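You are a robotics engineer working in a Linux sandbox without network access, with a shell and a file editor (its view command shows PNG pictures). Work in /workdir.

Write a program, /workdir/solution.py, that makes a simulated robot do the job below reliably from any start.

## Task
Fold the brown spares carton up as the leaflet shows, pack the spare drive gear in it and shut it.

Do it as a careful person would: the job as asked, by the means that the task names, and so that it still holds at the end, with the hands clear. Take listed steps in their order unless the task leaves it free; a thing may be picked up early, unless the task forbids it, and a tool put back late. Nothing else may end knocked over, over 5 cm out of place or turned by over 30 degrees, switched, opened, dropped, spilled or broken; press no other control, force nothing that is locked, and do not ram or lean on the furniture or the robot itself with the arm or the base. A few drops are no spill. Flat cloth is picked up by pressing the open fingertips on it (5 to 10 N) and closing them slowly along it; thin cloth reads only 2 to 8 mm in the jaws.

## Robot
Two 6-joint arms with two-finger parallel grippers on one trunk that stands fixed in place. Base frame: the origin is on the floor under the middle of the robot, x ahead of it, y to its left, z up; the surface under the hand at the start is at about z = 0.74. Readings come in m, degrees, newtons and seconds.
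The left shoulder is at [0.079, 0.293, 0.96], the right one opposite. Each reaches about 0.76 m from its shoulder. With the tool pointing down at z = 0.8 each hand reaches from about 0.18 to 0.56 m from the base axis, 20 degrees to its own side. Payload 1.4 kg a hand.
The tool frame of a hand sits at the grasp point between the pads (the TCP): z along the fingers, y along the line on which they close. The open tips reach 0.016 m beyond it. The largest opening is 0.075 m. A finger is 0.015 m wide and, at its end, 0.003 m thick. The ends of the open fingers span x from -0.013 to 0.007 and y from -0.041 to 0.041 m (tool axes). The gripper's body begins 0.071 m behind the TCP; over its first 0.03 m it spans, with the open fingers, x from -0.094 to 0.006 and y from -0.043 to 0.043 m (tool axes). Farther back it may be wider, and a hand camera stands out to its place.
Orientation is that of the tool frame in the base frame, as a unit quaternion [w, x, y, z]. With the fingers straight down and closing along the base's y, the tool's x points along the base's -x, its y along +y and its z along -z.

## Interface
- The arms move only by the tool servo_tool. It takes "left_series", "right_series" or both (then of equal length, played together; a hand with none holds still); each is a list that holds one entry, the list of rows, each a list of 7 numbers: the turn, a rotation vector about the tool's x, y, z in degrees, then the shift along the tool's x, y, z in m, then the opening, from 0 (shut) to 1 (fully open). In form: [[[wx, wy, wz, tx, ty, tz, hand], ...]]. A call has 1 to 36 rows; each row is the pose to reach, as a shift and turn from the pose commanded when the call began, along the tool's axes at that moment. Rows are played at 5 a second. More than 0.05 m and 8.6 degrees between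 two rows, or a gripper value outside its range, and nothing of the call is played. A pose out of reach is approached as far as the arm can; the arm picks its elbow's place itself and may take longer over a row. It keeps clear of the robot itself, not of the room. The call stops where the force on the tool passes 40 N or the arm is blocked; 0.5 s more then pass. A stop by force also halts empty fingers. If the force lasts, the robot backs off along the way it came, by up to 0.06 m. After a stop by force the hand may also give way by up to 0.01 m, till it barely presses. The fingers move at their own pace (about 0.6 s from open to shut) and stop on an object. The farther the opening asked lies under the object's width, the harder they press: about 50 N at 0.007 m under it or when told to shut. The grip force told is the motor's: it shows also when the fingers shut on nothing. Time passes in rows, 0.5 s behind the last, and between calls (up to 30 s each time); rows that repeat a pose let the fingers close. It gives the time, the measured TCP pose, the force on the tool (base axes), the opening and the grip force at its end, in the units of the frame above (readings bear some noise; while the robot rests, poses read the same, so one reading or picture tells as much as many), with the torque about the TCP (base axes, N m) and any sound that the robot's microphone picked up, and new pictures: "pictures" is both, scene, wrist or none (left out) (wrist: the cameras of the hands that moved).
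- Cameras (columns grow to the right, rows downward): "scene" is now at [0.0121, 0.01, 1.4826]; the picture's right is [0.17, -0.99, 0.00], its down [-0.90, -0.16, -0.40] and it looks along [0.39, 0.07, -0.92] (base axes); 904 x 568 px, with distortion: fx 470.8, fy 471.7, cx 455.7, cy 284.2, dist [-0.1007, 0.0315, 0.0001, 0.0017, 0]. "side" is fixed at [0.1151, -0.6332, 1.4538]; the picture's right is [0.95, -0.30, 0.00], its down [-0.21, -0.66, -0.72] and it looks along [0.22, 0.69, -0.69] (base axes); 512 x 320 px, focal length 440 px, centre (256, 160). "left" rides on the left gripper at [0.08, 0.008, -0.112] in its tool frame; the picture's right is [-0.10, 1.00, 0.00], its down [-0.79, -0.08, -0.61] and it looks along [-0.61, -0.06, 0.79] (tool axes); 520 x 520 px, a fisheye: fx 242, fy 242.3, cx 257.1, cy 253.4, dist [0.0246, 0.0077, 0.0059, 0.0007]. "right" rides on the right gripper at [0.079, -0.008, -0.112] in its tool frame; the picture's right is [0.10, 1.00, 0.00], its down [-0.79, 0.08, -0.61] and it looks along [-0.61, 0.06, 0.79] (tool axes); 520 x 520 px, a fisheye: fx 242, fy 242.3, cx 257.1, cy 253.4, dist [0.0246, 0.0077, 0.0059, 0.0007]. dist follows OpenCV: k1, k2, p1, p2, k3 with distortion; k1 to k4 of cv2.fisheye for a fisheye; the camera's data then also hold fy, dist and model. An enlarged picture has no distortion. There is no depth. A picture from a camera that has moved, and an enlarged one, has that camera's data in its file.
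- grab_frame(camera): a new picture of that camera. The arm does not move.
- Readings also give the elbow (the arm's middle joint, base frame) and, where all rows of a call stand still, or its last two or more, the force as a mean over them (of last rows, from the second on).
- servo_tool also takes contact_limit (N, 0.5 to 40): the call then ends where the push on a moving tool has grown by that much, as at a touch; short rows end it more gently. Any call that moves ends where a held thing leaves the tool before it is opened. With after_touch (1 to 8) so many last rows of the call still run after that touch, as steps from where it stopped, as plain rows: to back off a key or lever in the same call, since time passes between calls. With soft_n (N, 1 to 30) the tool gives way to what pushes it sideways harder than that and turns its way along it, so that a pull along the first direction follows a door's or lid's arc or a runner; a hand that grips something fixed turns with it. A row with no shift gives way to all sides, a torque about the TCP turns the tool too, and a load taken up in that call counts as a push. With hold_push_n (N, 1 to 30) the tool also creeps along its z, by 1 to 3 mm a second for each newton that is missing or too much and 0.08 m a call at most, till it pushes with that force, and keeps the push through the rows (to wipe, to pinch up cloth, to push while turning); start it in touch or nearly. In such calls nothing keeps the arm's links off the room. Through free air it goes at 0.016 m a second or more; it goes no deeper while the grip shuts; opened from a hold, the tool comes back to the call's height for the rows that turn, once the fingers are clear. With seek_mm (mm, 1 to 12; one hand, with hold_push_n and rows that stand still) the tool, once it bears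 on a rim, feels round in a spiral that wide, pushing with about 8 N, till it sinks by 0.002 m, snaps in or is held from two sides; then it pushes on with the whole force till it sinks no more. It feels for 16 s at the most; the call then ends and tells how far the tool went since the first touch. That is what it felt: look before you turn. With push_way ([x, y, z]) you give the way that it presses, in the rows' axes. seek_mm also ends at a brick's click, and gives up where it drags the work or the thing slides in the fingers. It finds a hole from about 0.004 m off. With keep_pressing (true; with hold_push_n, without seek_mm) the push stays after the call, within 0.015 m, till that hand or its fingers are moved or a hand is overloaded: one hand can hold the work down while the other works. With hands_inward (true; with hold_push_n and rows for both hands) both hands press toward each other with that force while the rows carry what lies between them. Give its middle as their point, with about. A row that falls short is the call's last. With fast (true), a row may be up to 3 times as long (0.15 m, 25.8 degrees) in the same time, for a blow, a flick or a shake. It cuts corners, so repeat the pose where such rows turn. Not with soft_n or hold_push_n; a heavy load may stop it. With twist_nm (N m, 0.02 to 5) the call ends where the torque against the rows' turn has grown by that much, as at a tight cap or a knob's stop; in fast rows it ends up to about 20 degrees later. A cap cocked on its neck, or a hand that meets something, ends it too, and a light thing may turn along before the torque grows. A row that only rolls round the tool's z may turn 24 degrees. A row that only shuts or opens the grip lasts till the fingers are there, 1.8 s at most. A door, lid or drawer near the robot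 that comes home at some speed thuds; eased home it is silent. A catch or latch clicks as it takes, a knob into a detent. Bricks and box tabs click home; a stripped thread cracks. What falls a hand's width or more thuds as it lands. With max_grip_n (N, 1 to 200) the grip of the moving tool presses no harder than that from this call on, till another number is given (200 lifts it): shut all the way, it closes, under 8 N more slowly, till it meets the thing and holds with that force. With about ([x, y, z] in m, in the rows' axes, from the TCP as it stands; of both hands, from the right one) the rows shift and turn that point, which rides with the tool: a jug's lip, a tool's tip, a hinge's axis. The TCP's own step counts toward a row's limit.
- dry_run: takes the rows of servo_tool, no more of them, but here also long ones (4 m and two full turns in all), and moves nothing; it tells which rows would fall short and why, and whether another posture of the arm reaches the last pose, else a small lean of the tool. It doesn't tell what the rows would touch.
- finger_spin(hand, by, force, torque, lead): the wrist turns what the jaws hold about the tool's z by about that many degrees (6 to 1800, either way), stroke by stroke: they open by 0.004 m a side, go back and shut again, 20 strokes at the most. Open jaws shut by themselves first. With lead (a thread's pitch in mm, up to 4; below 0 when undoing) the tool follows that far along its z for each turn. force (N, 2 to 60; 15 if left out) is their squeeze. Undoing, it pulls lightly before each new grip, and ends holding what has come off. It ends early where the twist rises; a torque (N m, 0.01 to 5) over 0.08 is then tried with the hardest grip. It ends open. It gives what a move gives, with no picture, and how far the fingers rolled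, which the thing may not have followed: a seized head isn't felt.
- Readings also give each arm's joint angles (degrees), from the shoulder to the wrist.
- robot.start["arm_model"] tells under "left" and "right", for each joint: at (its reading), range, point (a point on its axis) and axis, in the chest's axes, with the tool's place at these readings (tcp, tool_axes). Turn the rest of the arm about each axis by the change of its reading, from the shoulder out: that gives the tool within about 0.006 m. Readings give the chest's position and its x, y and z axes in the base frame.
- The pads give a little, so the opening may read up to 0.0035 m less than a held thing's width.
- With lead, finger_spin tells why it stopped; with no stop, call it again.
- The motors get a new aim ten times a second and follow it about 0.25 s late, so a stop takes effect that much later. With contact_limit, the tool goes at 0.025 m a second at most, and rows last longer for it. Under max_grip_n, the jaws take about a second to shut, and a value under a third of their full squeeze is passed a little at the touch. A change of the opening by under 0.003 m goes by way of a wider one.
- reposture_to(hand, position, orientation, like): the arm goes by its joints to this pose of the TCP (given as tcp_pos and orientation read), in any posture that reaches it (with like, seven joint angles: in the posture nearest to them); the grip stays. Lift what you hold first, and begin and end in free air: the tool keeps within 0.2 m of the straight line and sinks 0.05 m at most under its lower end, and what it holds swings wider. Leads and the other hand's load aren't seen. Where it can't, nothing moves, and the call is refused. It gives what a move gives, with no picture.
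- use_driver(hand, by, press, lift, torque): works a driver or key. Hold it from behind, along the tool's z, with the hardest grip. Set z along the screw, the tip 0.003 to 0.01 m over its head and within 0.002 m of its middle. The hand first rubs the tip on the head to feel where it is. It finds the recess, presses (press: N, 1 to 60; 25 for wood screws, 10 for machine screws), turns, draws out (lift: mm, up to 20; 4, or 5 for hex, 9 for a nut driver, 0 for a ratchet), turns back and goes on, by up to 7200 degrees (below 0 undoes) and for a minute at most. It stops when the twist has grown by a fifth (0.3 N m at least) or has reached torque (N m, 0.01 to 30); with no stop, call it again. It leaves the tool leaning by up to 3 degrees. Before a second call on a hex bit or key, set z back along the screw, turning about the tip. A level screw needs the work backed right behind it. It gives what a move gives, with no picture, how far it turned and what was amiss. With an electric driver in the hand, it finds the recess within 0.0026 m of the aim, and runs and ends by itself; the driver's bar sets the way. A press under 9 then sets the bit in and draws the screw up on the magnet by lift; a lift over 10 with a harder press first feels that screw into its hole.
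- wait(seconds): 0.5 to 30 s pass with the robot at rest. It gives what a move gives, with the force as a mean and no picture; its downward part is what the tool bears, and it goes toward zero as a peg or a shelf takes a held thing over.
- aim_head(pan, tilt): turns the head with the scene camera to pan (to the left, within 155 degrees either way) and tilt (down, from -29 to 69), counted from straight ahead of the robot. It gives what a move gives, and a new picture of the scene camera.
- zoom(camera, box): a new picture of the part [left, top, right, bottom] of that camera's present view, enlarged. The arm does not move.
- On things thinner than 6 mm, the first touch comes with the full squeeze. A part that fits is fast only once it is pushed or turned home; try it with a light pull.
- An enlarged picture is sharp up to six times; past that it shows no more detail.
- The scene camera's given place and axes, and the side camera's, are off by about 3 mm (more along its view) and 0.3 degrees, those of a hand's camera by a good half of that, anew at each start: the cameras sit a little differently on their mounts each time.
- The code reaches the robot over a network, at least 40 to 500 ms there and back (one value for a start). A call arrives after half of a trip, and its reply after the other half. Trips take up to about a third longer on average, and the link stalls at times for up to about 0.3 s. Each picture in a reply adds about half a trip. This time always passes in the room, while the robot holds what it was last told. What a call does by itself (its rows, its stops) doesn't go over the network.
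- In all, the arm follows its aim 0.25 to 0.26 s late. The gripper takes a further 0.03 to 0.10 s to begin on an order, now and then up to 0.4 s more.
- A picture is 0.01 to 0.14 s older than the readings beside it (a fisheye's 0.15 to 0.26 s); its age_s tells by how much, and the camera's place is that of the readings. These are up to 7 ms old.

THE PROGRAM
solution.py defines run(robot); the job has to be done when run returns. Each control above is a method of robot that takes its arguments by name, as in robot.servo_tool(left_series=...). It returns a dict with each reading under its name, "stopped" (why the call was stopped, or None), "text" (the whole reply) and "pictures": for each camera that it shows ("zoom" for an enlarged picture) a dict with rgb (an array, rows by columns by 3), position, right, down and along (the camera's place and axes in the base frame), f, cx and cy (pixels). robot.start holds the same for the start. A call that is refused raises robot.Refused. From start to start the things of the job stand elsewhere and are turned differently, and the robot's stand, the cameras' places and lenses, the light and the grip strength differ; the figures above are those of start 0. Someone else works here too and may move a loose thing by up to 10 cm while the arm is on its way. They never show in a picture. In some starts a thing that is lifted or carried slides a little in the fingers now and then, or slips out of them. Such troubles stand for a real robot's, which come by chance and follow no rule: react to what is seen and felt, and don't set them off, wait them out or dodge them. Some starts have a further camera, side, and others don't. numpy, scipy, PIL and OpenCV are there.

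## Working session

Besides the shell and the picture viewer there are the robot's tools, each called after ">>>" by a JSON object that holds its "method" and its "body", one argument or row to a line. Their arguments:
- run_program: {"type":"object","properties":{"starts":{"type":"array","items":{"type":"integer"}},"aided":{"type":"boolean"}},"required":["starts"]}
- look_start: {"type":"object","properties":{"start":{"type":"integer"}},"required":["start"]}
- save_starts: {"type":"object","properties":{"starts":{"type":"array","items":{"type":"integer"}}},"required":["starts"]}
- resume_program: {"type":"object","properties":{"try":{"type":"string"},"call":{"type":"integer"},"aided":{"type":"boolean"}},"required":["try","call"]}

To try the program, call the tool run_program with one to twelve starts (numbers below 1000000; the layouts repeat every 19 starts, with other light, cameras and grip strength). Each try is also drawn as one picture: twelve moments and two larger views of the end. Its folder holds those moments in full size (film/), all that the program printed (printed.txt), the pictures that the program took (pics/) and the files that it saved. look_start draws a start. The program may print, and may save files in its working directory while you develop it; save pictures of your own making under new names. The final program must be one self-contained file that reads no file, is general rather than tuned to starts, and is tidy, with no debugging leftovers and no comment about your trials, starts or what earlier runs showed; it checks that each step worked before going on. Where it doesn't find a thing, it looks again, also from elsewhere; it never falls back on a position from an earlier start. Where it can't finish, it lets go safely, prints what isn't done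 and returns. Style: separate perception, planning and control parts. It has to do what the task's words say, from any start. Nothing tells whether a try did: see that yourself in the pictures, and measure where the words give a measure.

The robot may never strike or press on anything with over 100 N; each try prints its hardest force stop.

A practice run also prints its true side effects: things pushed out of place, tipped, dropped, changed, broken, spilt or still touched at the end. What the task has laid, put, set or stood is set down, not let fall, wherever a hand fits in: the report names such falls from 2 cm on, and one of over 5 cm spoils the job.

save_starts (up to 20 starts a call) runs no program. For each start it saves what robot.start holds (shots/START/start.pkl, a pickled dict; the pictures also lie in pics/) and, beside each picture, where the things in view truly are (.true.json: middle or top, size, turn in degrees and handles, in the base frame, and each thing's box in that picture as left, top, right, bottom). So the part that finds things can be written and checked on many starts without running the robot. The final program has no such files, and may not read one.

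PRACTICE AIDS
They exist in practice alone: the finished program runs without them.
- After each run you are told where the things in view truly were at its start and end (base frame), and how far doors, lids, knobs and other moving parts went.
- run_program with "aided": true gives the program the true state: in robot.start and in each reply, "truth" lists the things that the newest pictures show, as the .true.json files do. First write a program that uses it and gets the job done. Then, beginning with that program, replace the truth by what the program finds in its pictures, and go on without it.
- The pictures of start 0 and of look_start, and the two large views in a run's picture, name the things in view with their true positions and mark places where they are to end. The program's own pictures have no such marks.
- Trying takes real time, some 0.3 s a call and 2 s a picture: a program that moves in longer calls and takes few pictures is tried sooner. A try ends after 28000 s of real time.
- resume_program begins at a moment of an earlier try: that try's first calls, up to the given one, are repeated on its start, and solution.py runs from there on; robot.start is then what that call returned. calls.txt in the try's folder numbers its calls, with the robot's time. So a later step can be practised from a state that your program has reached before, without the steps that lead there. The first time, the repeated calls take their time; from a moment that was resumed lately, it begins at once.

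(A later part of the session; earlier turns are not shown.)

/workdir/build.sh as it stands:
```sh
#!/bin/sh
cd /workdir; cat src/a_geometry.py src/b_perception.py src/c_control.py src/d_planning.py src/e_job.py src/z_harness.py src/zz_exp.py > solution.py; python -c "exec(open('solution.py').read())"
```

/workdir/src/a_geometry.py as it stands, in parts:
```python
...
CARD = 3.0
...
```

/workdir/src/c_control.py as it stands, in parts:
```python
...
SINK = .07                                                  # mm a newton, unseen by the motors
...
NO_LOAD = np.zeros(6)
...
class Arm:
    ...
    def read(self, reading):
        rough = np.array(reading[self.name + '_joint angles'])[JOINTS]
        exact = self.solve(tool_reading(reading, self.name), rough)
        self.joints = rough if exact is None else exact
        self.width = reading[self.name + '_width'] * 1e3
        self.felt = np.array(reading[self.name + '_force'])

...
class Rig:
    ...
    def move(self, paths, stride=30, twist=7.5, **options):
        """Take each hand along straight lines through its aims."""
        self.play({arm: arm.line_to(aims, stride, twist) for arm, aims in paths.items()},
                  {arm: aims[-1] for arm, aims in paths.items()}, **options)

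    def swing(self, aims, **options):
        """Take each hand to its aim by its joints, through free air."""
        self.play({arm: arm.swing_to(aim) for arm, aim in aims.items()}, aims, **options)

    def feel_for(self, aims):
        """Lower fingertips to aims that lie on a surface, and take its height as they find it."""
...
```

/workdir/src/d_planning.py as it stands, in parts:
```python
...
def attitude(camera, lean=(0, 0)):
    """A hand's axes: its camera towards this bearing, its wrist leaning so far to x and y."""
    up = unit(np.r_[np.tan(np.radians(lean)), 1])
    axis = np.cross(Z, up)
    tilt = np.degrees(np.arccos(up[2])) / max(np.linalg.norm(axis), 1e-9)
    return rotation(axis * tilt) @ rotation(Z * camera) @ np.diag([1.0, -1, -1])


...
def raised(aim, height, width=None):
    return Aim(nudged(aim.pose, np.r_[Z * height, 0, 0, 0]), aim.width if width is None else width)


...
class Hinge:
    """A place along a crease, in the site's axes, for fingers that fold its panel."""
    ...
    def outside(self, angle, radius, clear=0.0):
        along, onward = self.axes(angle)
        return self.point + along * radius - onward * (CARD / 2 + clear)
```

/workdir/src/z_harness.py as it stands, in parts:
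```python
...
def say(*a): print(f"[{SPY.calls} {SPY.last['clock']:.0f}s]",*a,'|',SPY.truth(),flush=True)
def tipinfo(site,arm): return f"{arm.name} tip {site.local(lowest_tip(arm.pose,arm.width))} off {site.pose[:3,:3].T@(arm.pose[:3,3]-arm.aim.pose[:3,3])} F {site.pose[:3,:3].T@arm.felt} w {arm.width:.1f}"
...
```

View /workdir/pics/leaf.png

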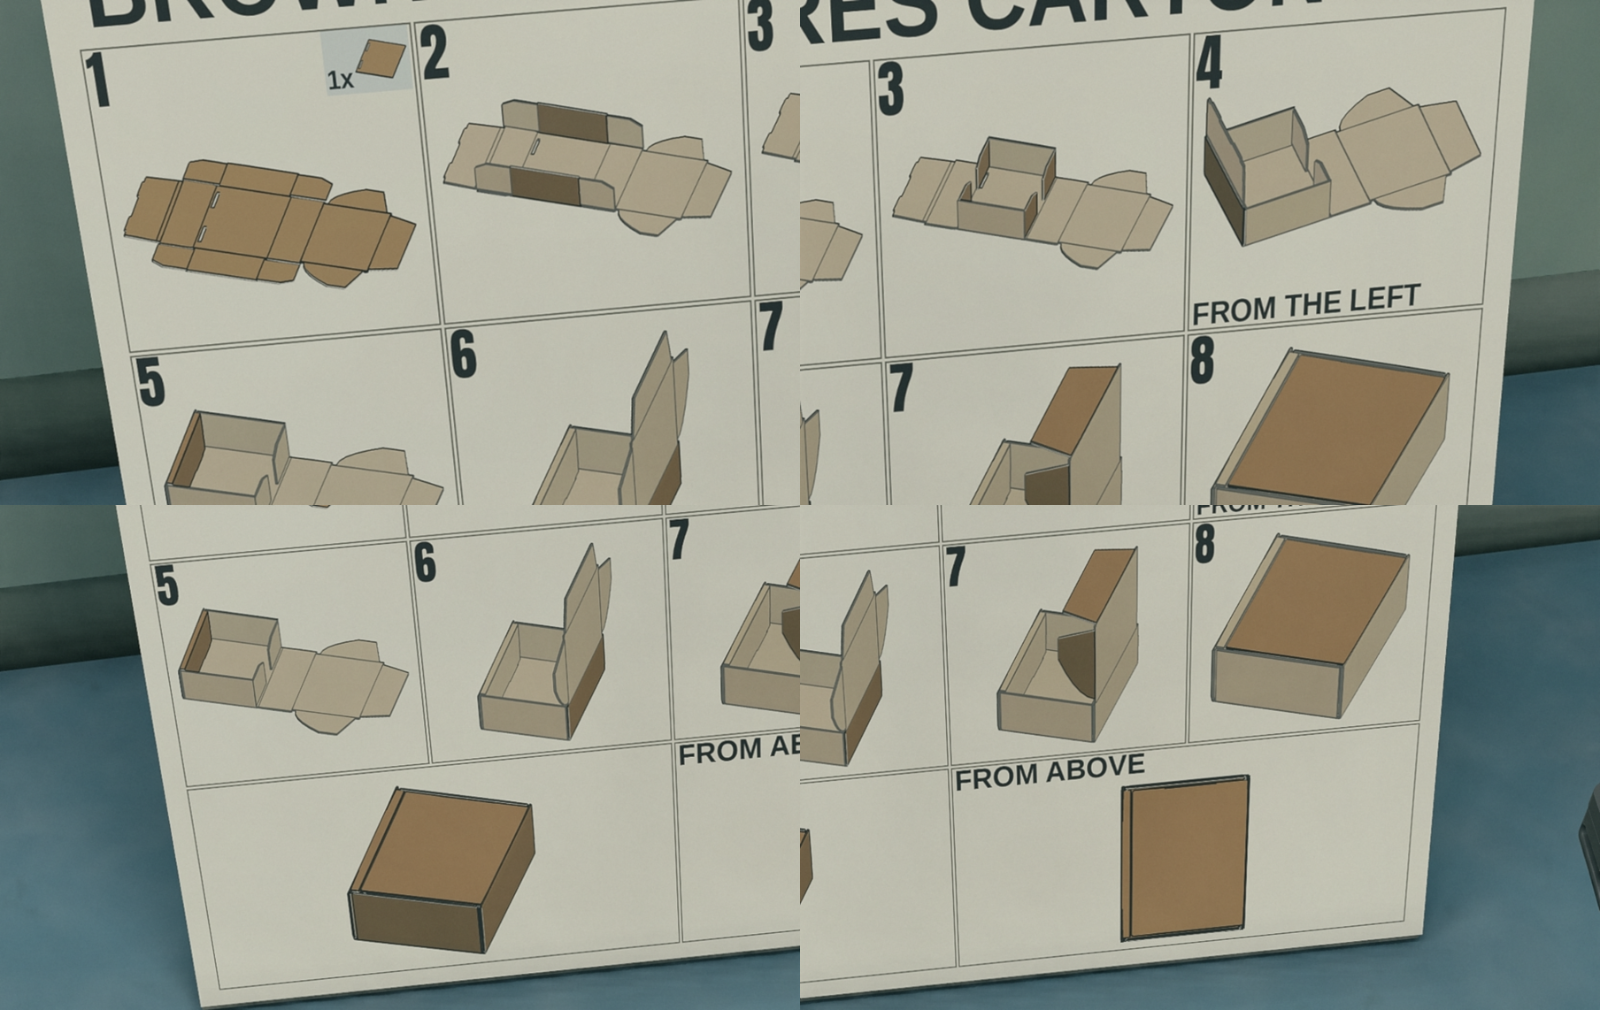

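View /workdir/pics/ov.png

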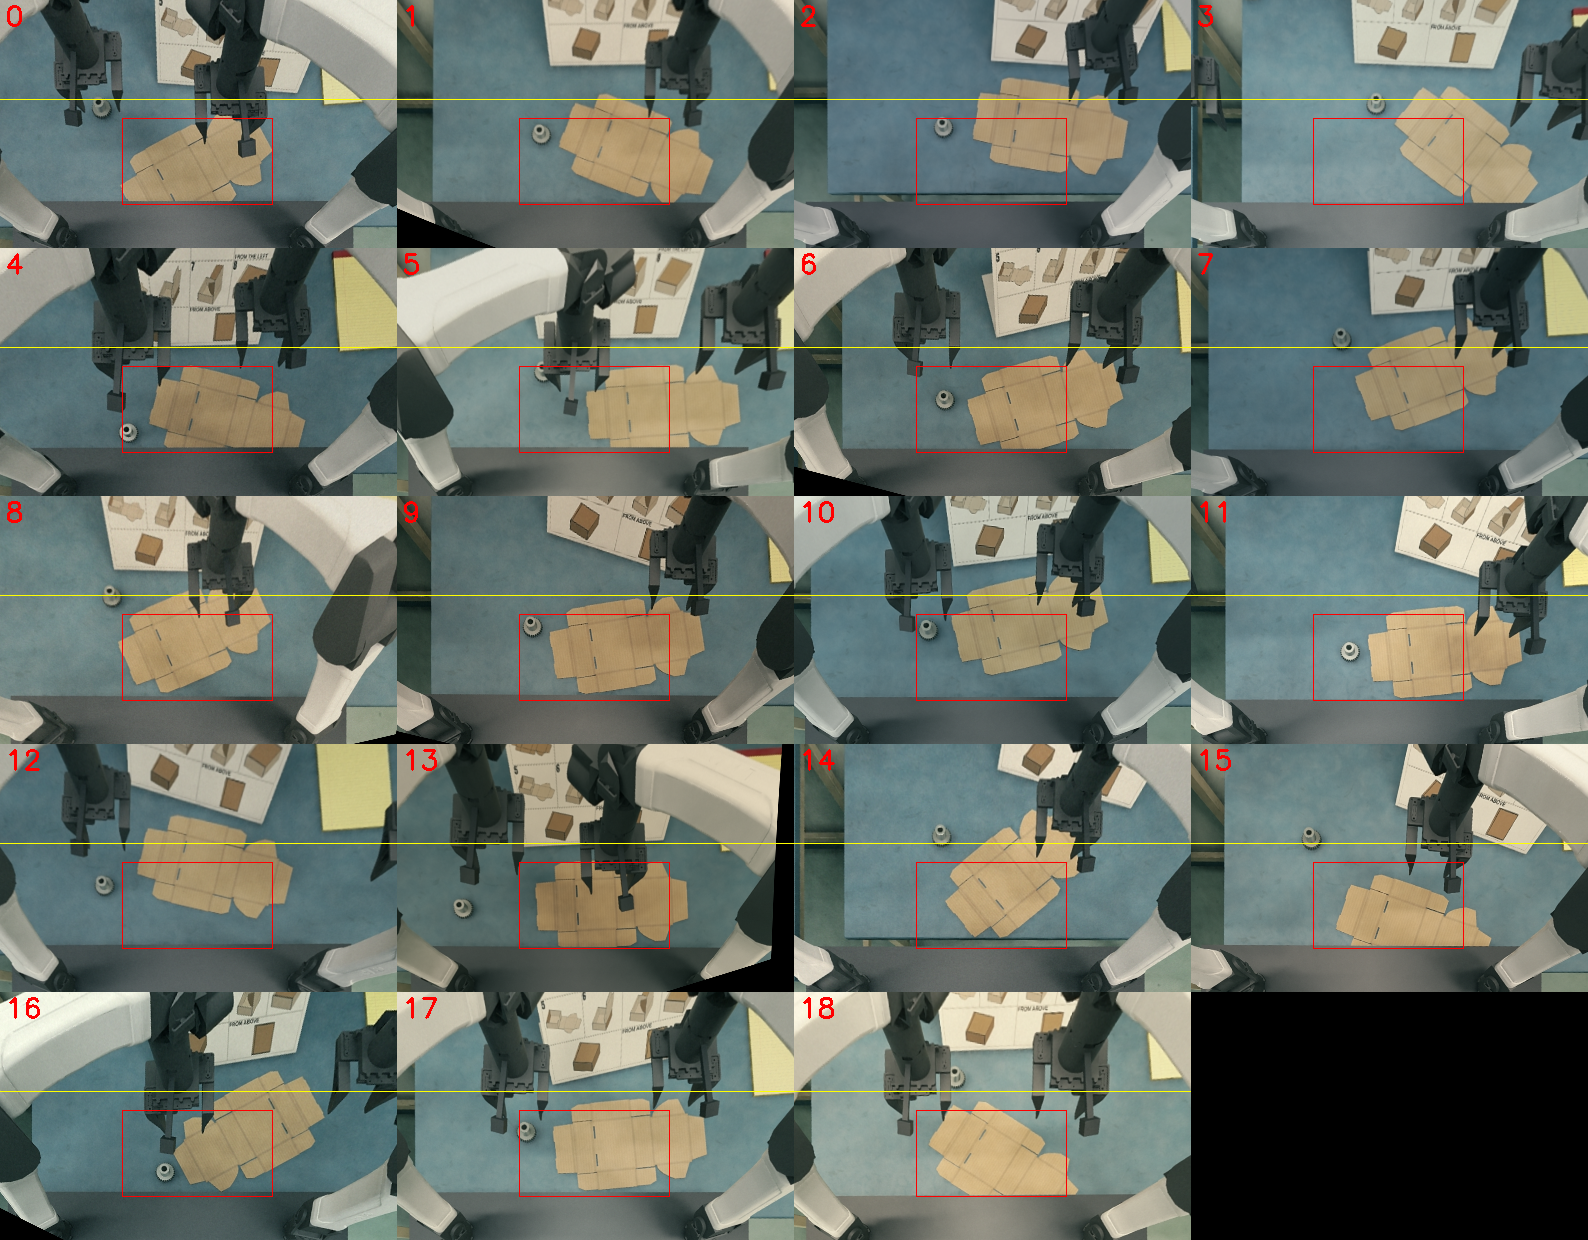

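>>> {"method": "run_program", "body": {
  "starts": [13,8],
  "aided": true
}}

```text
start 13: the program ran to its end; ended at 58 s after 21 calls; force stops 0; side effects: none; picture: runs/019_start13/film.png
truly, at the start (base frame, m): brown spares carton middle [0.319, -0.048, 0.741], turned -177.0 degrees; spare drive gear middle [0.301, 0.349, 0.759], turned 88.0 degrees; brown spares carton inside top [0.319, -0.05, 0.743], turned -177.0 degrees; brown spares carton right side middle [0.215, -0.054, 0.741], turned to -0.0 degrees (shut 90.0, open 0.0); brown spares carton back wall middle [0.323, -0.137, 0.741], turned to -0.0 degrees (shut 90.0, open 0.0); brown spares carton right back ear middle [0.22, -0.141, 0.741], turned to 0.0 degrees (shut 90.0, open 0.0); brown spares carton front wall middle [0.314, 0.041, 0.741], turned to -0.0 degrees (shut 90.0, open 0.0); brown spares carton right front ear middle [0.211, 0.034, 0.741], turned to -0.0 degrees (shut 90.0, open 0.0); brown spares carton wall top middle [0.313, 0.072, 0.741], turned to -0.0 degrees (shut 90.0, open 0.0); brown spares carton inner wall middle [0.311, 0.102, 0.741], turned to -0.0 degrees (shut 90.0, open 0.0); brown spares carton left side middle [0.423, -0.043, 0.741], turned to -0.0 degrees (shut 90.0, open 0.0); brown spares carton lid middle [0.328, -0.221, 0.741], turned to -0.0 degrees (shut 90.0, open 0.0); brown spares carton left back ear middle [0.427, -0.13, 0.741], turned to 0.0 degrees (shut 90.0, open 0.0); brown spares carton right lid wing middle [0.236, -0.229, 0.741], turned to 0.0 degrees (shut 90.0, open 0.0); brown spares carton left front ear middle [0.418, 0.045, 0.741], turned to -0.0 degrees (shut 90.0, open 0.0); brown spares carton left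 lid wing middle [0.42, -0.219, 0.741], turned to 0.0 degrees (shut 90.0, open 0.0)
truly, at the end (base frame, m): brown spares carton middle [0.317, -0.015, 0.741], turned -179.0 degrees; spare drive gear middle [0.301, 0.349, 0.759], turned 88.0 degrees; brown spares carton inside top [0.317, -0.017, 0.743], turned -179.0 degrees; brown spares carton wall top middle [0.314, 0.105, 0.742], turned to -0.0 degrees (shut 90.0, open 0.0); brown spares carton lid middle [0.32, -0.188, 0.742], turned to 0.0 degrees (shut 90.0, open 0.0); brown spares carton front wall middle [0.315, 0.074, 0.742], turned to 0.0 degrees (shut 90.0, open 0.0); brown spares carton inner wall middle [0.313, 0.136, 0.742], turned to -0.0 degrees (shut 90.0, open 0.0); brown spares carton back wall middle [0.319, -0.104, 0.741], turned to 0.0 degrees (shut 90.0, open 0.0); brown spares carton right lid wing middle [0.229, -0.193, 0.742], turned to 0.0 degrees (shut 90.0, open 0.0); brown spares carton right front ear middle [0.211, 0.07, 0.742], turned to 0.0 degrees (shut 90.0, open 0.0); brown spares carton lid flap middle [0.322, -0.267, 0.742], turned to -0.1 degrees (shut 90.0, open 0.0); brown spares carton right back ear middle [0.215, -0.105, 0.742], turned to 0.0 degrees (shut 90.0, open 0.0); brown spares carton left lid wing middle [0.412, -0.189, 0.742], turned to 0.0 degrees (shut 90.0, open 0.0); brown spares carton left front ear middle [0.419, 0.075, 0.742], turned to 0.0 degrees (shut 90.0, open 0.0); brown spares carton left back ear middle [0.423, -0.1, 0.742], turned to 0.0 degrees (shut 90.0, open 0.0); brown spares carton right side middle [0.213, -0.017, 0.742], turned to 0.0 degrees (shut 90.0, open 0.0)
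truly, parts that move: brown spares carton right side turns from 90 (shut) to 0 (open) degrees: -0 at the start, -0 to -0 on the way, 0 at the end; brown spares carton back wall turns from 90 (shut) to 0 (open) degrees: -0 at the start, -0 to -0 on the way, 0 at the end; brown spares carton right back ear turns from 90 (shut) to 0 (open) degrees: 0 at the start, 0 to 0 on the way, 0 at the end; brown spares carton front wall turns from 90 (shut) to 0 (open) degrees: -0 at the start, -0 to -0 on the way, 0 at the end; brown spares carton right front ear turns from 90 (shut) to 0 (open) degrees: -0 at the start, -0 to -0 on the way, 0 at the end; brown spares carton wall top turns from 90 (shut) to 0 (open) degrees: -0 at the start, -0 to -0 on the way, -0 at the end; brown spares carton inner wall turns from 90 (shut) to 0 (open) degrees: -0 at the start, -0 to -0 on the way, -0 at the end; brown spares carton left side turns from 90 (shut) to 0 (open) degrees: -0 at the start, -0 to -0 on the way, 0 at the end
calibration [5.1 2.6 1.8 0.8 1.2] [(array([ 0. ,  1.1, -0.5,  3.5,  2.2, -0.4]), array([ 0.5, -0.4,  0.1]), array([  78. ,    8.9, -109.8])), (array([ 0.5, -0.3,  0.5,  1.9, -0.5, -1.5]), array([-0.1,  0.3,  0.1]), array([  79.3,   -6.4, -112.7]))] [-2.4  0.9 -1.9  0.1  0.2  0.1] [308.5 -46.7 182.8]
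  cpu 1.0
[6 16s] CHECKPOINT after survey call 6 | [319. -48. 741.] -177.0 t0 
   touch right 1.8 10.2
   touch left -0.4 13.2
[11 26s] left tip [  -5.9 -167.1    0.7] off [-1.2  9.8  1.8] F [3.1 0.  1. ] w 45.0 | [317. -18. 741.] -178.0 t0 
[11 26s] right tip [ -3.2 291.4  -0.7] off [-7.1 12.4 -1.6] F [-4.6  8.8  8.5] w 45.8 | [317. -18. 741.] -178.0 t0 
calibration [1.1 2.1 1.  1.2 0.2 1.  1.6 0.5 0.9 1.3 1.8 1.4 1.7 1.2 1.4 2.2] [(array([ 0.6,  0.7, -0.3,  3.6,  2.3,  0.3]), array([ 1.3, -2.2, -0.6]), array([  78. ,    8.9, -109.7])), (array([ 0.2, -0.5,  0.9,  1.3, -0.2, -2.3]), array([-0.2,  2.6,  0.1]), array([  79.3,   -6.4, -112.7]))] [-11.9  -1.5  -5.8   0.1  -0.5   0.5] [305.2 -14.2 181.4]
  cpu 2.1
[21 58s] CHECKPOINT after arrange call 21 | [317. -15. 741.] -179.0 t0

start 8: the program ran to its end; ended at 57 s after 23 calls; force stops 0; side effects: none; picture: runs/019_start8/film.png
truly, at the start (base frame, m): brown spares carton middle [0.36, -0.005, 0.741], turned -156.0 degrees; spare drive gear middle [0.487, 0.202, 0.759], turned -17.0 degrees; brown spares carton inside top [0.361, -0.007, 0.743], turned -156.0 degrees; brown spares carton right back ear middle [0.3, -0.127, 0.741], turned to 0.0 degrees (shut 90.0, open 0.0); brown spares carton back wall middle [0.396, -0.087, 0.741], turned to -0.0 degrees (shut 90.0, open 0.0); brown spares carton right side middle [0.265, -0.047, 0.741], turned to -0.0 degrees (shut 90.0, open 0.0); brown spares carton right lid wing middle [0.346, -0.203, 0.741], turned to 0.0 degrees (shut 90.0, open 0.0); brown spares carton lid middle [0.43, -0.164, 0.741], turned to -0.0 degrees (shut 90.0, open 0.0); brown spares carton right front ear middle [0.23, 0.034, 0.741], turned to -0.0 degrees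 (shut 90.0, open 0.0); brown spares carton front wall middle [0.324, 0.077, 0.741], turned to -0.0 degrees (shut 90.0, open 0.0); brown spares carton left back ear middle [0.491, -0.044, 0.741], turned to 0.0 degrees (shut 90.0, open 0.0); brown spares carton left side middle [0.456, 0.037, 0.741], turned to -0.0 degrees (shut 90.0, open 0.0); brown spares carton wall top middle [0.312, 0.105, 0.741], turned to -0.0 degrees (shut 90.0, open 0.0); brown spares carton left lid wing middle [0.515, -0.13, 0.741], turned to 0.0 degrees (shut 90.0, open 0.0); brown spares carton lid flap middle [0.461, -0.236, 0.741], turned to -0.0 degrees (shut 90.0, open 0.0); brown spares carton inner wall middle [0.3, 0.133, 0.741], turned to -0.0 degrees (shut 90.0, open 0.0)
truly, at the end (base frame, m): brown spares carton middle [0.325, 0.0, 0.742], turned -172.0 degrees; spare drive gear middle [0.487, 0.202, 0.759], turned -17.0 degrees; brown spares carton inside top [0.325, -0.002, 0.743], turned -172.0 degrees; brown spares carton wall top middle [0.308, 0.119, 0.742], turned to -0.0 degrees (shut 90.0, open 0.0); brown spares carton lid middle [0.35, -0.172, 0.742], turned to -0.0 degrees (shut 90.0, open 0.0); brown spares carton inner wall middle [0.304, 0.149, 0.742], turned to -0.0 degrees (shut 90.0, open 0.0); brown spares carton front wall middle [0.312, 0.088, 0.742], turned to 0.0 degrees (shut 90.0, open 0.0); brown spares carton back wall middle [0.338, -0.089, 0.742], turned to 0.0 degrees (shut 90.0, open 0.0); brown spares carton right lid wing middle [0.259, -0.188, 0.742], turned to 0.0 degrees (shut 90.0, open 0.0); brown spares carton right front ear middle [0.21, 0.072, 0.742], turned to 0.0 degrees (shut 90.0, open 0.0); brown spares carton lid flap middle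 [0.361, -0.25, 0.742], turned to -0.0 degrees (shut 90.0, open 0.0); brown spares carton right back ear middle [0.235, -0.102, 0.742], turned to 0.1 degrees (shut 90.0, open 0.0); brown spares carton left lid wing middle [0.441, -0.161, 0.742], turned to 0.0 degrees (shut 90.0, open 0.0); brown spares carton left front ear middle [0.416, 0.101, 0.742], turned to 0.0 degrees (shut 90.0, open 0.0); brown spares carton left back ear middle [0.441, -0.072, 0.742], turned to 0.1 degrees (shut 90.0, open 0.0); brown spares carton right side middle [0.222, -0.015, 0.742], turned to 0.0 degrees (shut 90.0, open 0.0)
truly, parts that move: brown spares carton right back ear turns from 90 (shut) to 0 (open) degrees: 0 at the start, 0 to 0.1 on the way, 0.1 at the end; brown spares carton back wall turns from 90 (shut) to 0 (open) degrees: -0 at the start, -0 to -0 on the way, 0 at the end; brown spares carton right side turns from 90 (shut) to 0 (open) degrees: -0 at the start, -0 to -0 on the way, 0 at the end; brown spares carton right lid wing turns from 90 (shut) to 0 (open) degrees: 0 at the start, 0 to 0 on the way, 0 at the end; brown spares carton lid turns from 90 (shut) to 0 (open) degrees: -0 at the start, -0 to -0 on the way, -0 at the end; brown spares carton right front ear turns from 90 (shut) to 0 (open) degrees: -0 at the start, -0 to -0 on the way, 0 at the end; brown spares carton front wall turns from 90 (shut) to 0 (open) degrees: -0 at the start, -0 to -0 on the way, 0 at the end; brown spares carton left back ear turns from 90 (shut) to 0 (open) degrees: 0 at the start, 0 to 0.1 on the way, 0.1 at the end
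calibration [2.5 3.2 4.  2.5 4.2] [(array([-0.8,  0. ,  0.2,  0.2, -1. ,  4.8]), array([ 0.1,  0.2, -0. ]), array([  80.4,    8.6, -113.7])), (array([ 0.2,  0.9, -0.2,  0.9,  1.6, -1.5]), array([ 0.3,  0.2, -0. ]), array([  78.8,   -6.4, -112.3]))] [-2.6 -2.4  1.7 -0.2  0.1 -0.2] [360.1  -5.  203.3]
  cpu 1.0
[6 15s] CHECKPOINT after survey call 6 | [360.  -5. 741.] -156.0 t0 
   touch left -0.1 7.6
   touch right -5.3 6.7
[13 28s] left tip [  -1.2 -174.3   -0.4] off [3.2 3.1 0.4] F [ 1.9 -2.2  3.5] w 45.4 | [327.  -1. 742.] -171.0 t0 
[13 28s] right tip [-53.5 279.4   0.5] off [-53.4   1.8   1.5] F [-10.9   3.3  10.4] w 45.4 | [327.  -1. 742.] -171.0 t0 
calibration [0.9 1.2 1.9 1.2 1.1 0.9 2.1 0.4 2.1 1.3 1.3 2.1 1.6 0.8 1.6 2. ] [(array([ 0.3, -0.3,  0.5,  0.1, -1. ,  6.2]), array([ 0. , -0.7, -0.3]), array([  80.5,    8.6, -113.8])), (array([ 0.1,  0. ,  0.1,  2.5,  1.8, -1.9]), array([ 1.3,  1.8, -1.3]), array([  78.9,   -6.3, -112.4]))] [-13.1  -8.    0.8  -0.2  -0.2  -0.4] [319.3  -6.2 187.7]
  cpu 2.0
[23 57s] CHECKPOINT after arrange call 23 | [325.   0. 742.] -172.0 t0
```

```bash
cd /workdir && cat > src/zz_exp.py <<'E'
def hold(job,arm,at,camera,lean,force=25):
    rig,site=job.rig,job.site
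    axes=attitude(camera,lean)
    aim=site.aim((*at,CARD),axes,0)
    rig.swing({arm:raised(aim,60)})
    rig.move({arm:[raised(aim,6),aim,site.aim((*at,CARD-force*SINK),axes,0,force=(0,0,-force),rows=3)]},settle=1)
    say('hold',tipinfo(site,arm))
def exp1(job):
    rig,site=job.rig,job.site; W,Hd=job.front,job.back
    s=-1; y0=-30; h=Hinge((s*76.5,y0,1.5),s*X)
    axes=attitude(-90,(s*7,-15))
    def A(tip,force=(0,0,0),rows=1,w=60): return site.aim(tip,axes,w,s*X,force,rows)
    rig.swing({W:raised(A((s*140,y0,0)),60)})
    hold(job,Hd,(15,50),0,(0,25))
    rig.feel_for({W:A((s*139,y0,0))}); say(tipinfo(site,W))
    rig.move({W:[A((s*139,y0,0),(0,0,-2)),A((s*131.5,y0,0),(-s*2,0,-2),2),A((s*131.5,y0,0),(-s*8,0,-2),3)]}); say(tipinfo(site,W))
    def arc(t,r,radial,below=0):
        al,on=h.axes(t); return A(h.outside(t,r)-Z*below,-radial*al+on*100/r)
    rig.move({W:[arc(t,55,8) for t in (5,12,20,28,35)]}); say('35',tipinfo(site,W))
    rig.move({W:[arc(t,55,r) for t,r in ((42,6),(50,4))]}); say('50',tipinfo(site,W))
    rig.move({W:[A(h.outside(50,55)+s*X*15,rows=2),A((s*142,y0,8))]}); say('back',tipinfo(site,W))
    rig.move({W:[arc(25,55,3,8),arc(35,55,3,8),arc(45,55,2,9),arc(60,48,1),arc(75,40,0),arc(90,37,0)]}); say('90',tipinfo(site,W))
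    rig.robot.wait(seconds=10); say('waited',tipinfo(site,W))
    rig.move({W:[arc(70,37,0)._replace(load=NO_LOAD),A(h.outside(30,50),rows=2)]}); say('rest',tipinfo(site,W))
    for top in (120,150,170):
        rig.move({W:[arc(t,37,0) for t in np.arange(60,top+1,10)]}); say(top,tipinfo(site,W))
        rig.move({W:[arc(t,37,0)._replace(load=NO_LOAD) for t in np.arange(top-10,55,-15)]}); say('rest',tipinfo(site,W))
    rig.robot.wait(seconds=20); say('waited',tipinfo(site,W))
STAGES=['survey','arrange','exp1']
E
./build.sh
```

```text
(no output)
```

>>> {"method": "resume_program", "body": {
  "try": "019_start13",
  "call": 21,
  "aided": true
}}

```text
start 13: the program ran to its end; ended at 128 s after 20 calls; force stops 0; side effects: spares carton is still touched; picture: runs/020_start13/film.png
truly, at the start (base frame, m): brown spares carton middle [0.319, -0.048, 0.741], turned -177.0 degrees; spare drive gear middle [0.301, 0.349, 0.759], turned 88.0 degrees; brown spares carton inside top [0.319, -0.05, 0.743], turned -177.0 degrees; brown spares carton right side middle [0.215, -0.054, 0.741], turned to -0.0 degrees (shut 90.0, open 0.0); brown spares carton back wall middle [0.323, -0.137, 0.741], turned to -0.0 degrees (shut 90.0, open 0.0); brown spares carton right back ear middle [0.22, -0.141, 0.741], turned to 0.0 degrees (shut 90.0, open 0.0); brown spares carton front wall middle [0.314, 0.041, 0.741], turned to -0.0 degrees (shut 90.0, open 0.0); brown spares carton right front ear middle [0.211, 0.034, 0.741], turned to -0.0 degrees (shut 90.0, open 0.0); brown spares carton wall top middle [0.313, 0.072, 0.741], turned to -0.0 degrees (shut 90.0, open 0.0); brown spares carton inner wall middle [0.311, 0.102, 0.741], turned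 to -0.0 degrees (shut 90.0, open 0.0); brown spares carton left side middle [0.423, -0.043, 0.741], turned to -0.0 degrees (shut 90.0, open 0.0); brown spares carton lid middle [0.328, -0.221, 0.741], turned to -0.0 degrees (shut 90.0, open 0.0); brown spares carton left back ear middle [0.427, -0.13, 0.741], turned to 0.0 degrees (shut 90.0, open 0.0); brown spares carton right lid wing middle [0.236, -0.229, 0.741], turned to 0.0 degrees (shut 90.0, open 0.0); brown spares carton left front ear middle [0.418, 0.045, 0.741], turned to -0.0 degrees (shut 90.0, open 0.0); brown spares carton left lid wing middle [0.42, -0.219, 0.741], turned to 0.0 degrees (shut 90.0, open 0.0)
truly, at the end (base frame, m): brown spares carton middle [0.317, -0.014, 0.741], turned -179.0 degrees; spare drive gear middle [0.301, 0.349, 0.759], turned 88.0 degrees; brown spares carton inside top [0.317, -0.016, 0.743], turned -179.0 degrees; brown spares carton back wall middle [0.319, -0.104, 0.741], turned to 0.2 degrees (shut 90.0, open 0.0); brown spares carton left side middle [0.421, -0.012, 0.744], turned to 5.4 degrees (shut 90.0, open 0.0); brown spares carton left front ear middle [0.418, 0.075, 0.744], turned to 0.0 degrees (shut 90.0, open 0.0); brown spares carton right back ear middle [0.215, -0.104, 0.742], turned to 0.2 degrees (shut 90.0, open 0.0); brown spares carton front wall middle [0.315, 0.075, 0.742], turned to -0.0 degrees (shut 90.0, open 0.0); brown spares carton right side middle [0.212, -0.017, 0.742], turned to 0.2 degrees (shut 90.0, open 0.0); brown spares carton lid middle [0.321, -0.188, 0.742], turned to -0.0 degrees (shut 90.0, open 0.0); brown spares carton left back ear middle [0.422, -0.1, 0.744], turned to 0.1 degrees (shut 90.0, open 0.0); brown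 spares carton wall top middle [0.314, 0.106, 0.742], turned to -0.0 degrees (shut 90.0, open 0.0); brown spares carton right lid wing middle [0.229, -0.193, 0.742], turned to 0.0 degrees (shut 90.0, open 0.0); brown spares carton inner wall middle [0.313, 0.136, 0.742], turned to -0.0 degrees (shut 90.0, open 0.0); brown spares carton left lid wing middle [0.413, -0.188, 0.742], turned to 0.0 degrees (shut 90.0, open 0.0); brown spares carton right front ear middle [0.211, 0.071, 0.742], turned to 0.0 degrees (shut 90.0, open 0.0)
truly, parts that move: brown spares carton right side turns from 90 (shut) to 0 (open) degrees: -0 at the start, -0 to 0.2 on the way, 0.2 at the end; brown spares carton back wall turns from 90 (shut) to 0 (open) degrees: -0 at the start, -0 to 0.2 on the way, 0.2 at the end; brown spares carton right back ear turns from 90 (shut) to 0 (open) degrees: 0 at the start, 0 to 0.2 on the way, 0.2 at the end; brown spares carton front wall turns from 90 (shut) to 0 (open) degrees: -0 at the start, -0 to -0 on the way, -0 at the end; brown spares carton right front ear turns from 90 (shut) to 0 (open) degrees: -0 at the start, -0 to -0 on the way, 0 at the end; brown spares carton wall top turns from 90 (shut) to 0 (open) degrees: -0 at the start, -0 to -0 on the way, -0 at the end; brown spares carton inner wall turns from 90 (shut) to 0 (open) degrees: -0 at the start, -0 to -0 on the way, -0 at the end; brown spares carton left side turns from 90 (shut) to 0 (open) degrees: -0 at the start, -0 to 5.4 on the way, 5.4 at the end
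resumed /workdir/state/57.5_0.295_-0.165.pkl [ 0.   0.3  0.   0.1 -0.1  0.1  0. ]
[24 67s] hold right tip [13.8 56.5 -1.6] off [ 3.7  4.4 -1.9] F [-0.4  1.8 29.2] w 0.0 | [317. -15. 741.] -179.0 t0 
   touch left 2.3 8.8
[26 70s] left tip [-141.8  -29.6   -0.9] off [-0.9  0.4  4.2] F [-1.6  0.9  9.7] w 59.9 | [317. -15. 741.] -179.0 t0 
[27 72s] left tip [-128.5  -27.7   -0.3] off [4.9 2.4 0.3] F [-8.6  1.   3.9] w 60.4 | [317. -15. 741.] -179.0 t0 
[28 74s] 35 left tip [-99.1 -33.3  25.4] off [23.1 -2.6 -3.3] F [-3.2  1.7 -1. ] w 60.0 | [317. -15. 741.] -179.0 t0 LS=5
[29 75s] 50 left tip [-97.6 -32.5  38.4] off [15.8 -2.  -1.9] F [-3.2  3.3 -1.6] w 60.0 | [317. -15. 741.] -179.0 t0 LS=5
[30 77s] back left tip [-143.9  -30.8    9.1] off [ 0.  -0.7  1.4] F [ 7.  -3.7  2.4] w 60.0 | [317. -15. 741.] -179.0 t0 LS=5
[31 79s] 90 left tip [-70.  -32.9  37.3] off [ 9.2 -2.6  0.2] F [-3.7  3.3  0.1] w 60.0 | [317. -15. 741.] -179.0 t0 LS=5
[32 90s] waited left tip [-70.  -32.9  37.3] off [ 9.2 -2.6  0.2] F [-3.7  3.3  0.1] w 60.0 | [317. -15. 741.] -179.0 t0 LS=5
[33 91s] rest left tip [-122.8  -29.4   24.8] off [-0.2  0.4 -0.2] F [ 6.7 -3.3  0.8] w 60.0 | [317. -15. 741.] -179.0 t0 LS=5
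[34 94s] 120 left tip [-50.4 -31.6  30.9] off [10.  -1.4 -1.7] F [-3.1  2.2 -1.6] w 60.0 | [317. -15. 741.] -179.0 t0 LS=5
[35 95s] rest left tip [-95.6 -27.7  35.8] off [-0.2  2.3  1.7] F [ 4.6 -2.5  1.1] w 60.0 | [317. -15. 741.] -179.0 t0 LS=5
[36 98s] 150 left tip [-40.2 -29.6  18.3] off [ 6.5  0.5 -1.9] F [-0.8 -0.1  0.4] w 60.0 | [317. -15. 741.] -179.0 t0 LS=5
[37 100s] rest left tip [-94.9 -29.2  34.9] off [0.6 0.8 0.7] F [ 3.4 -1.8  0.5] w 60.0 | [317. -15. 741.] -179.0 t0 LS=5
[38 104s] 170 left tip [-39.  -30.2   7.7] off [ 3.  -0.2 -1.1] F [-1.1  0.5  0.7] w 60.0 | [317. -15. 741.] -179.0 t0 LS=5
[39 106s] rest left tip [-93.5 -29.7  35.2] off [-0.9  0.3 -0.3] F [ 3.8 -2.5  1. ] w 60.0 | [317. -15. 741.] -179.0 t0 LS=5
[40 127s] waited left tip [-93.5 -29.7  35.2] off [-0.9  0.3 -0.3] F [ 3.8 -2.5  1. ] w 60.0 | [317. -14. 741.] -179.0 t0 LS=5
  cpu 0.2
[41 128s] CHECKPOINT after exp1 call 41 | [317. -14. 741.] -179.0 t0 LS=5
```

```bash
cd /workdir && python - <<'E'
s=open('src/zz_exp.py').read()
a=s.index("    rig.move({W:[arc(t,55,8) for t in (5,12"); b=s.index("    rig.robot.wait(seconds=10)")
s=s[:a]+'''    rig.move({W:[arc(t,55,8) for t in (8,20)]}); say('20',tipinfo(site,W))
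    rig.move({W:[A(h.outside(20,55),rows=1),A((s*141,y0,18)),A((s*141,y0,0),(0,0,-1))]}); say('back',tipinfo(site,W))
    rig.move({W:[A((s*131.5,y0,0),(-s*7,0,-1),3)]}); say('0',tipinfo(site,W))
    rig.move({W:[arc(t,55,7) for t in (8,18,28)]}); say('28',tipinfo(site,W))
    rig.move({W:[arc(38,55,4,4),arc(48,55,2,9),arc(60,48,1),arc(75,40,0),arc(90,37,0)]}); say('90',tipinfo(site,W))
'''+s[b:]
open('src/zz_exp.py','w').write(s)
E
./build.sh
```

```text
(no output)
```

>>> {"method": "resume_program", "body": {
  "try": "019_start13",
  "call": 21,
  "aided": true
}}

```text
start 13: the program ran to its end; ended at 129 s after 21 calls; force stops 0; side effects: spares carton is still touched; picture: runs/021_start13/film.png
truly, at the start (base frame, m): brown spares carton middle [0.319, -0.048, 0.741], turned -177.0 degrees; spare drive gear middle [0.301, 0.349, 0.759], turned 88.0 degrees; brown spares carton inside top [0.319, -0.05, 0.743], turned -177.0 degrees; brown spares carton right side middle [0.215, -0.054, 0.741], turned to -0.0 degrees (shut 90.0, open 0.0); brown spares carton back wall middle [0.323, -0.137, 0.741], turned to -0.0 degrees (shut 90.0, open 0.0); brown spares carton right back ear middle [0.22, -0.141, 0.741], turned to 0.0 degrees (shut 90.0, open 0.0); brown spares carton front wall middle [0.314, 0.041, 0.741], turned to -0.0 degrees (shut 90.0, open 0.0); brown spares carton right front ear middle [0.211, 0.034, 0.741], turned to -0.0 degrees (shut 90.0, open 0.0); brown spares carton wall top middle [0.313, 0.072, 0.741], turned to -0.0 degrees (shut 90.0, open 0.0); brown spares carton inner wall middle [0.311, 0.102, 0.741], turned to -0.0 degrees (shut 90.0, open 0.0); brown spares carton left side middle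 [0.423, -0.043, 0.741], turned to -0.0 degrees (shut 90.0, open 0.0); brown spares carton lid middle [0.328, -0.221, 0.741], turned to -0.0 degrees (shut 90.0, open 0.0); brown spares carton left back ear middle [0.427, -0.13, 0.741], turned to 0.0 degrees (shut 90.0, open 0.0); brown spares carton right lid wing middle [0.236, -0.229, 0.741], turned to 0.0 degrees (shut 90.0, open 0.0); brown spares carton left front ear middle [0.418, 0.045, 0.741], turned to -0.0 degrees (shut 90.0, open 0.0); brown spares carton left lid wing middle [0.42, -0.219, 0.741], turned to 0.0 degrees (shut 90.0, open 0.0)
truly, at the end (base frame, m): brown spares carton middle [0.316, -0.014, 0.741], turned -179.0 degrees; spare drive gear middle [0.301, 0.349, 0.759], turned 88.0 degrees; brown spares carton inside top [0.316, -0.016, 0.743], turned -179.0 degrees; brown spares carton back wall middle [0.319, -0.104, 0.741], turned to 0.2 degrees (shut 90.0, open 0.0); brown spares carton left side middle [0.42, -0.012, 0.744], turned to 4.4 degrees (shut 90.0, open 0.0); brown spares carton left front ear middle [0.418, 0.076, 0.744], turned to 0.0 degrees (shut 90.0, open 0.0); brown spares carton right back ear middle [0.215, -0.104, 0.742], turned to 0.2 degrees (shut 90.0, open 0.0); brown spares carton front wall middle [0.314, 0.075, 0.742], turned to -0.0 degrees (shut 90.0, open 0.0); brown spares carton right side middle [0.212, -0.017, 0.742], turned to 0.2 degrees (shut 90.0, open 0.0); brown spares carton lid middle [0.321, -0.188, 0.742], turned to -0.0 degrees (shut 90.0, open 0.0); brown spares carton left back ear middle [0.422, -0.099, 0.744], turned to 0.1 degrees (shut 90.0, open 0.0); brown spares carton wall top middle [0.314, 0.106, 0.742], turned to -0.0 degrees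 (shut 90.0, open 0.0); brown spares carton right lid wing middle [0.229, -0.193, 0.742], turned to 0.0 degrees (shut 90.0, open 0.0); brown spares carton inner wall middle [0.313, 0.136, 0.742], turned to -0.0 degrees (shut 90.0, open 0.0); brown spares carton left lid wing middle [0.413, -0.188, 0.742], turned to 0.0 degrees (shut 90.0, open 0.0); brown spares carton right front ear middle [0.21, 0.071, 0.742], turned to 0.0 degrees (shut 90.0, open 0.0)
truly, parts that move: brown spares carton right side turns from 90 (shut) to 0 (open) degrees: -0 at the start, -0 to 0.2 on the way, 0.2 at the end; brown spares carton back wall turns from 90 (shut) to 0 (open) degrees: -0 at the start, -0 to 0.2 on the way, 0.2 at the end; brown spares carton right back ear turns from 90 (shut) to 0 (open) degrees: 0 at the start, 0 to 0.2 on the way, 0.2 at the end; brown spares carton front wall turns from 90 (shut) to 0 (open) degrees: -0 at the start, -0 to -0 on the way, -0 at the end; brown spares carton right front ear turns from 90 (shut) to 0 (open) degrees: -0 at the start, -0 to -0 on the way, 0 at the end; brown spares carton wall top turns from 90 (shut) to 0 (open) degrees: -0 at the start, -0 to -0 on the way, -0 at the end; brown spares carton inner wall turns from 90 (shut) to 0 (open) degrees: -0 at the start, -0 to -0 on the way, -0 at the end; brown spares carton left side turns from 90 (shut) to 0 (open) degrees: -0 at the start, -0 to 21.4 on the way, 4.4 at the end
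resumed /workdir/state/57.5_0.295_-0.165.pkl [ 0.   0.3  0.   0.1 -0.1  0.1  0. ]
[24 67s] hold right tip [13.3 57.1 -1.5] off [ 3.2  5.1 -1.9] F [-0.3  1.7 29. ] w 0.0 | [317. -15. 741.] -179.0 t0 
   touch left 2.2 7.6
[26 70s] left tip [-141.7  -29.6   -0.8] off [-0.9  0.5  4.3] F [0.3 0.1 8.7] w 59.9 | [317. -15. 741.] -179.0 t0 
[27 72s] left tip [-128.7  -27.5   -0.6] off [4.7 2.6 0.2] F [-8.1  0.9  6.6] w 60.4 | [317. -15. 741.] -179.0 t0 
[28 73s] 20 left tip [-126.8  -27.2   15. ] off [ 3.9  2.9 -3.3] F [-8.6  0.7 -2.3] w 60.6 | [317. -15. 741.] -179.0 t0 LS=15
[29 74s] back left tip [-142.   -29.6    2.2] off [1.  0.6 2.4] F [ 3.2 -0.7  1.3] w 60.0 | [317. -15. 741.] -179.0 t0 
[30 76s] 0 left tip [-128.4  -27.9   -0.3] off [4.9 2.2 0.6] F [-1.4 -4.8  2.8] w 60.4 | [317. -15. 741.] -179.0 t0 
[31 78s] 28 left tip [-125.3  -28.    21. ] off [ 2.6  2.  -4.5] F [-10.    2.4  -2.7] w 60.6 | [316. -15. 741.] -179.0 t0 LS=21
[32 79s] 90 left tip [-69.6 -32.1  35.1] off [ 9.5 -1.8 -1.9] F [-4.   2.2 -0.9] w 60.0 | [316. -15. 741.] -179.0 t0 LS=4
[33 90s] waited left tip [-69.6 -32.1  35.1] off [ 9.5 -1.8 -1.9] F [-4.   2.2 -0.9] w 60.0 | [316. -15. 741.] -179.0 t0 LS=4
[34 92s] rest left tip [-121.2  -30.4   26. ] off [ 1.3 -0.4  1.1] F [ 4.7 -2.9  0.7] w 60.0 | [316. -15. 741.] -179.0 t0 LS=4
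[35 94s] 120 left tip [-51.1 -31.1  31. ] off [ 9.3 -0.9 -1.9] F [-2.5  1.5 -0.3] w 60.0 | [316. -15. 741.] -179.0 t0 LS=4
[36 96s] rest left tip [-95.  -29.8  33.2] off [ 0.5  0.3 -1. ] F [ 5.1 -5.2  0.3] w 60.0 | [316. -15. 741.] -179.0 t0 LS=4
[37 99s] 150 left tip [-40.9 -31.9  18.5] off [ 5.6 -1.8 -1.6] F [-0.6  0.5  0.9] w 60.0 | [316. -15. 741.] -179.0 t0 LS=4
[38 101s] rest left tip [-96.5 -30.   34.8] off [-1.1  0.   0.7] F [ 6.1 -4.2  1. ] w 60.0 | [316. -15. 741.] -179.0 t0 LS=4
[39 104s] 170 left tip [-38.2 -30.5   9.2] off [ 3.8 -0.5  0.5] F [-1.1  0.3  1.8] w 60.0 | [316. -14. 741.] -179.0 t0 LS=4
[40 106s] rest left tip [-92.6 -30.7  37.9] off [-0.  -0.7  2.4] F [ 4.2 -2.   0.6] w 60.0 | [316. -14. 741.] -179.0 t0 LS=4
[41 127s] waited left tip [-92.6 -30.7  37.9] off [-0.  -0.7  2.4] F [ 4.2 -2.   0.6] w 60.0 | [316. -14. 741.] -179.0 t0 LS=4
  cpu 0.2
[42 129s] CHECKPOINT after exp1 call 42 | [316. -14. 741.] -179.0 t0 LS=4
```

```bash
cd /workdir && cat > src/zz_exp.py <<'E'
def hold(job,arm,at,camera,lean,force=(0,0,-25)):
    rig,site=job.rig,job.site
    axes=attitude(camera,lean)
    aim=site.aim((*at,CARD),axes,0)
    rig.swing({arm:raised(aim,60)})
    rig.move({arm:[raised(aim,6),aim,site.aim((*at,CARD-1),axes,0,force=np.multiply(force,(0,0,.6)),rows=2),site.aim((*at,CARD+force[2]*SINK),axes,0,force=force,rows=2)]},settle=1)
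    say('hold',tipinfo(site,arm))
def exp1(job):
    rig,site=job.rig,job.site; W,Hd=job.front,job.back
    s=-1; y0=-30; h=Hinge((s*76.5,y0,1.5),s*X)
    axes=attitude(-90,(s*7,-15))
    def A(tip,force=(0,0,0),rows=1,w=60): return site.aim(tip,axes,w,s*X,force,rows)
    rig.swing({W:raised(A((s*140,y0,0)),60)})
    hold(job,Hd,(15,50),0,(0,25),(-5,0,-25))
    rig.feel_for({W:A((s*139,y0,0))}); say(tipinfo(site,W))
    rig.move({W:[A((s*139,y0,0),(0,0,-2)),A((s*131.5,y0,0),(-s*2,0,-2),2),A((s*131.5,y0,0),(-s*12,0,-2),3)]}); say(tipinfo(site,W))
    def arc(t,r,radial,below=0):
        al,on=h.axes(t); return A(h.outside(t,r)-Z*below,-radial*al+on*130/r)
    rig.move({W:[arc(t,55,12) for t in (8,20,30)]}); say('30',tipinfo(site,W))
    rig.move({W:[arc(t,55,12) for t in (36,)]}); say('36',tipinfo(site,W))
    rig.move({W:[A(h.outside(30,55),rows=1),A((s*141,y0,25)),A((s*141,y0,0),(0,0,-1))]}); say('back',tipinfo(site,W))
    rig.move({W:[A((s*131.5,y0,0),(-s*7,0,-1),3)]}); say('0',tipinfo(site,W))
    rig.move({W:[arc(t,55,7) for t in (8,18,28)]}); say('28',tipinfo(site,W))
    rig.move({W:[arc(38,55,4,4),arc(48,55,2,9),arc(60,48,1),arc(75,40,0),arc(90,37,0)]}); say('90',tipinfo(site,W))
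    rig.robot.wait(seconds=10); say('waited',tipinfo(site,W))
    rig.move({W:[arc(70,37,0)._replace(load=NO_LOAD),A(h.outside(30,50),rows=2)]}); say('rest',tipinfo(site,W))
    for top in (120,150,170):
        rig.move({W:[arc(t,37,0) for t in np.arange(60,top+1,10)]}); say(top,tipinfo(site,W))
        rig.move({W:[arc(t,37,0)._replace(load=NO_LOAD) for t in np.arange(top-10,55,-15)]}); say('rest',tipinfo(site,W))
    rig.robot.wait(seconds=20); say('waited',tipinfo(site,W))
STAGES=['survey','arrange','exp1']
E
./build.sh
```

```text
(no output)
```

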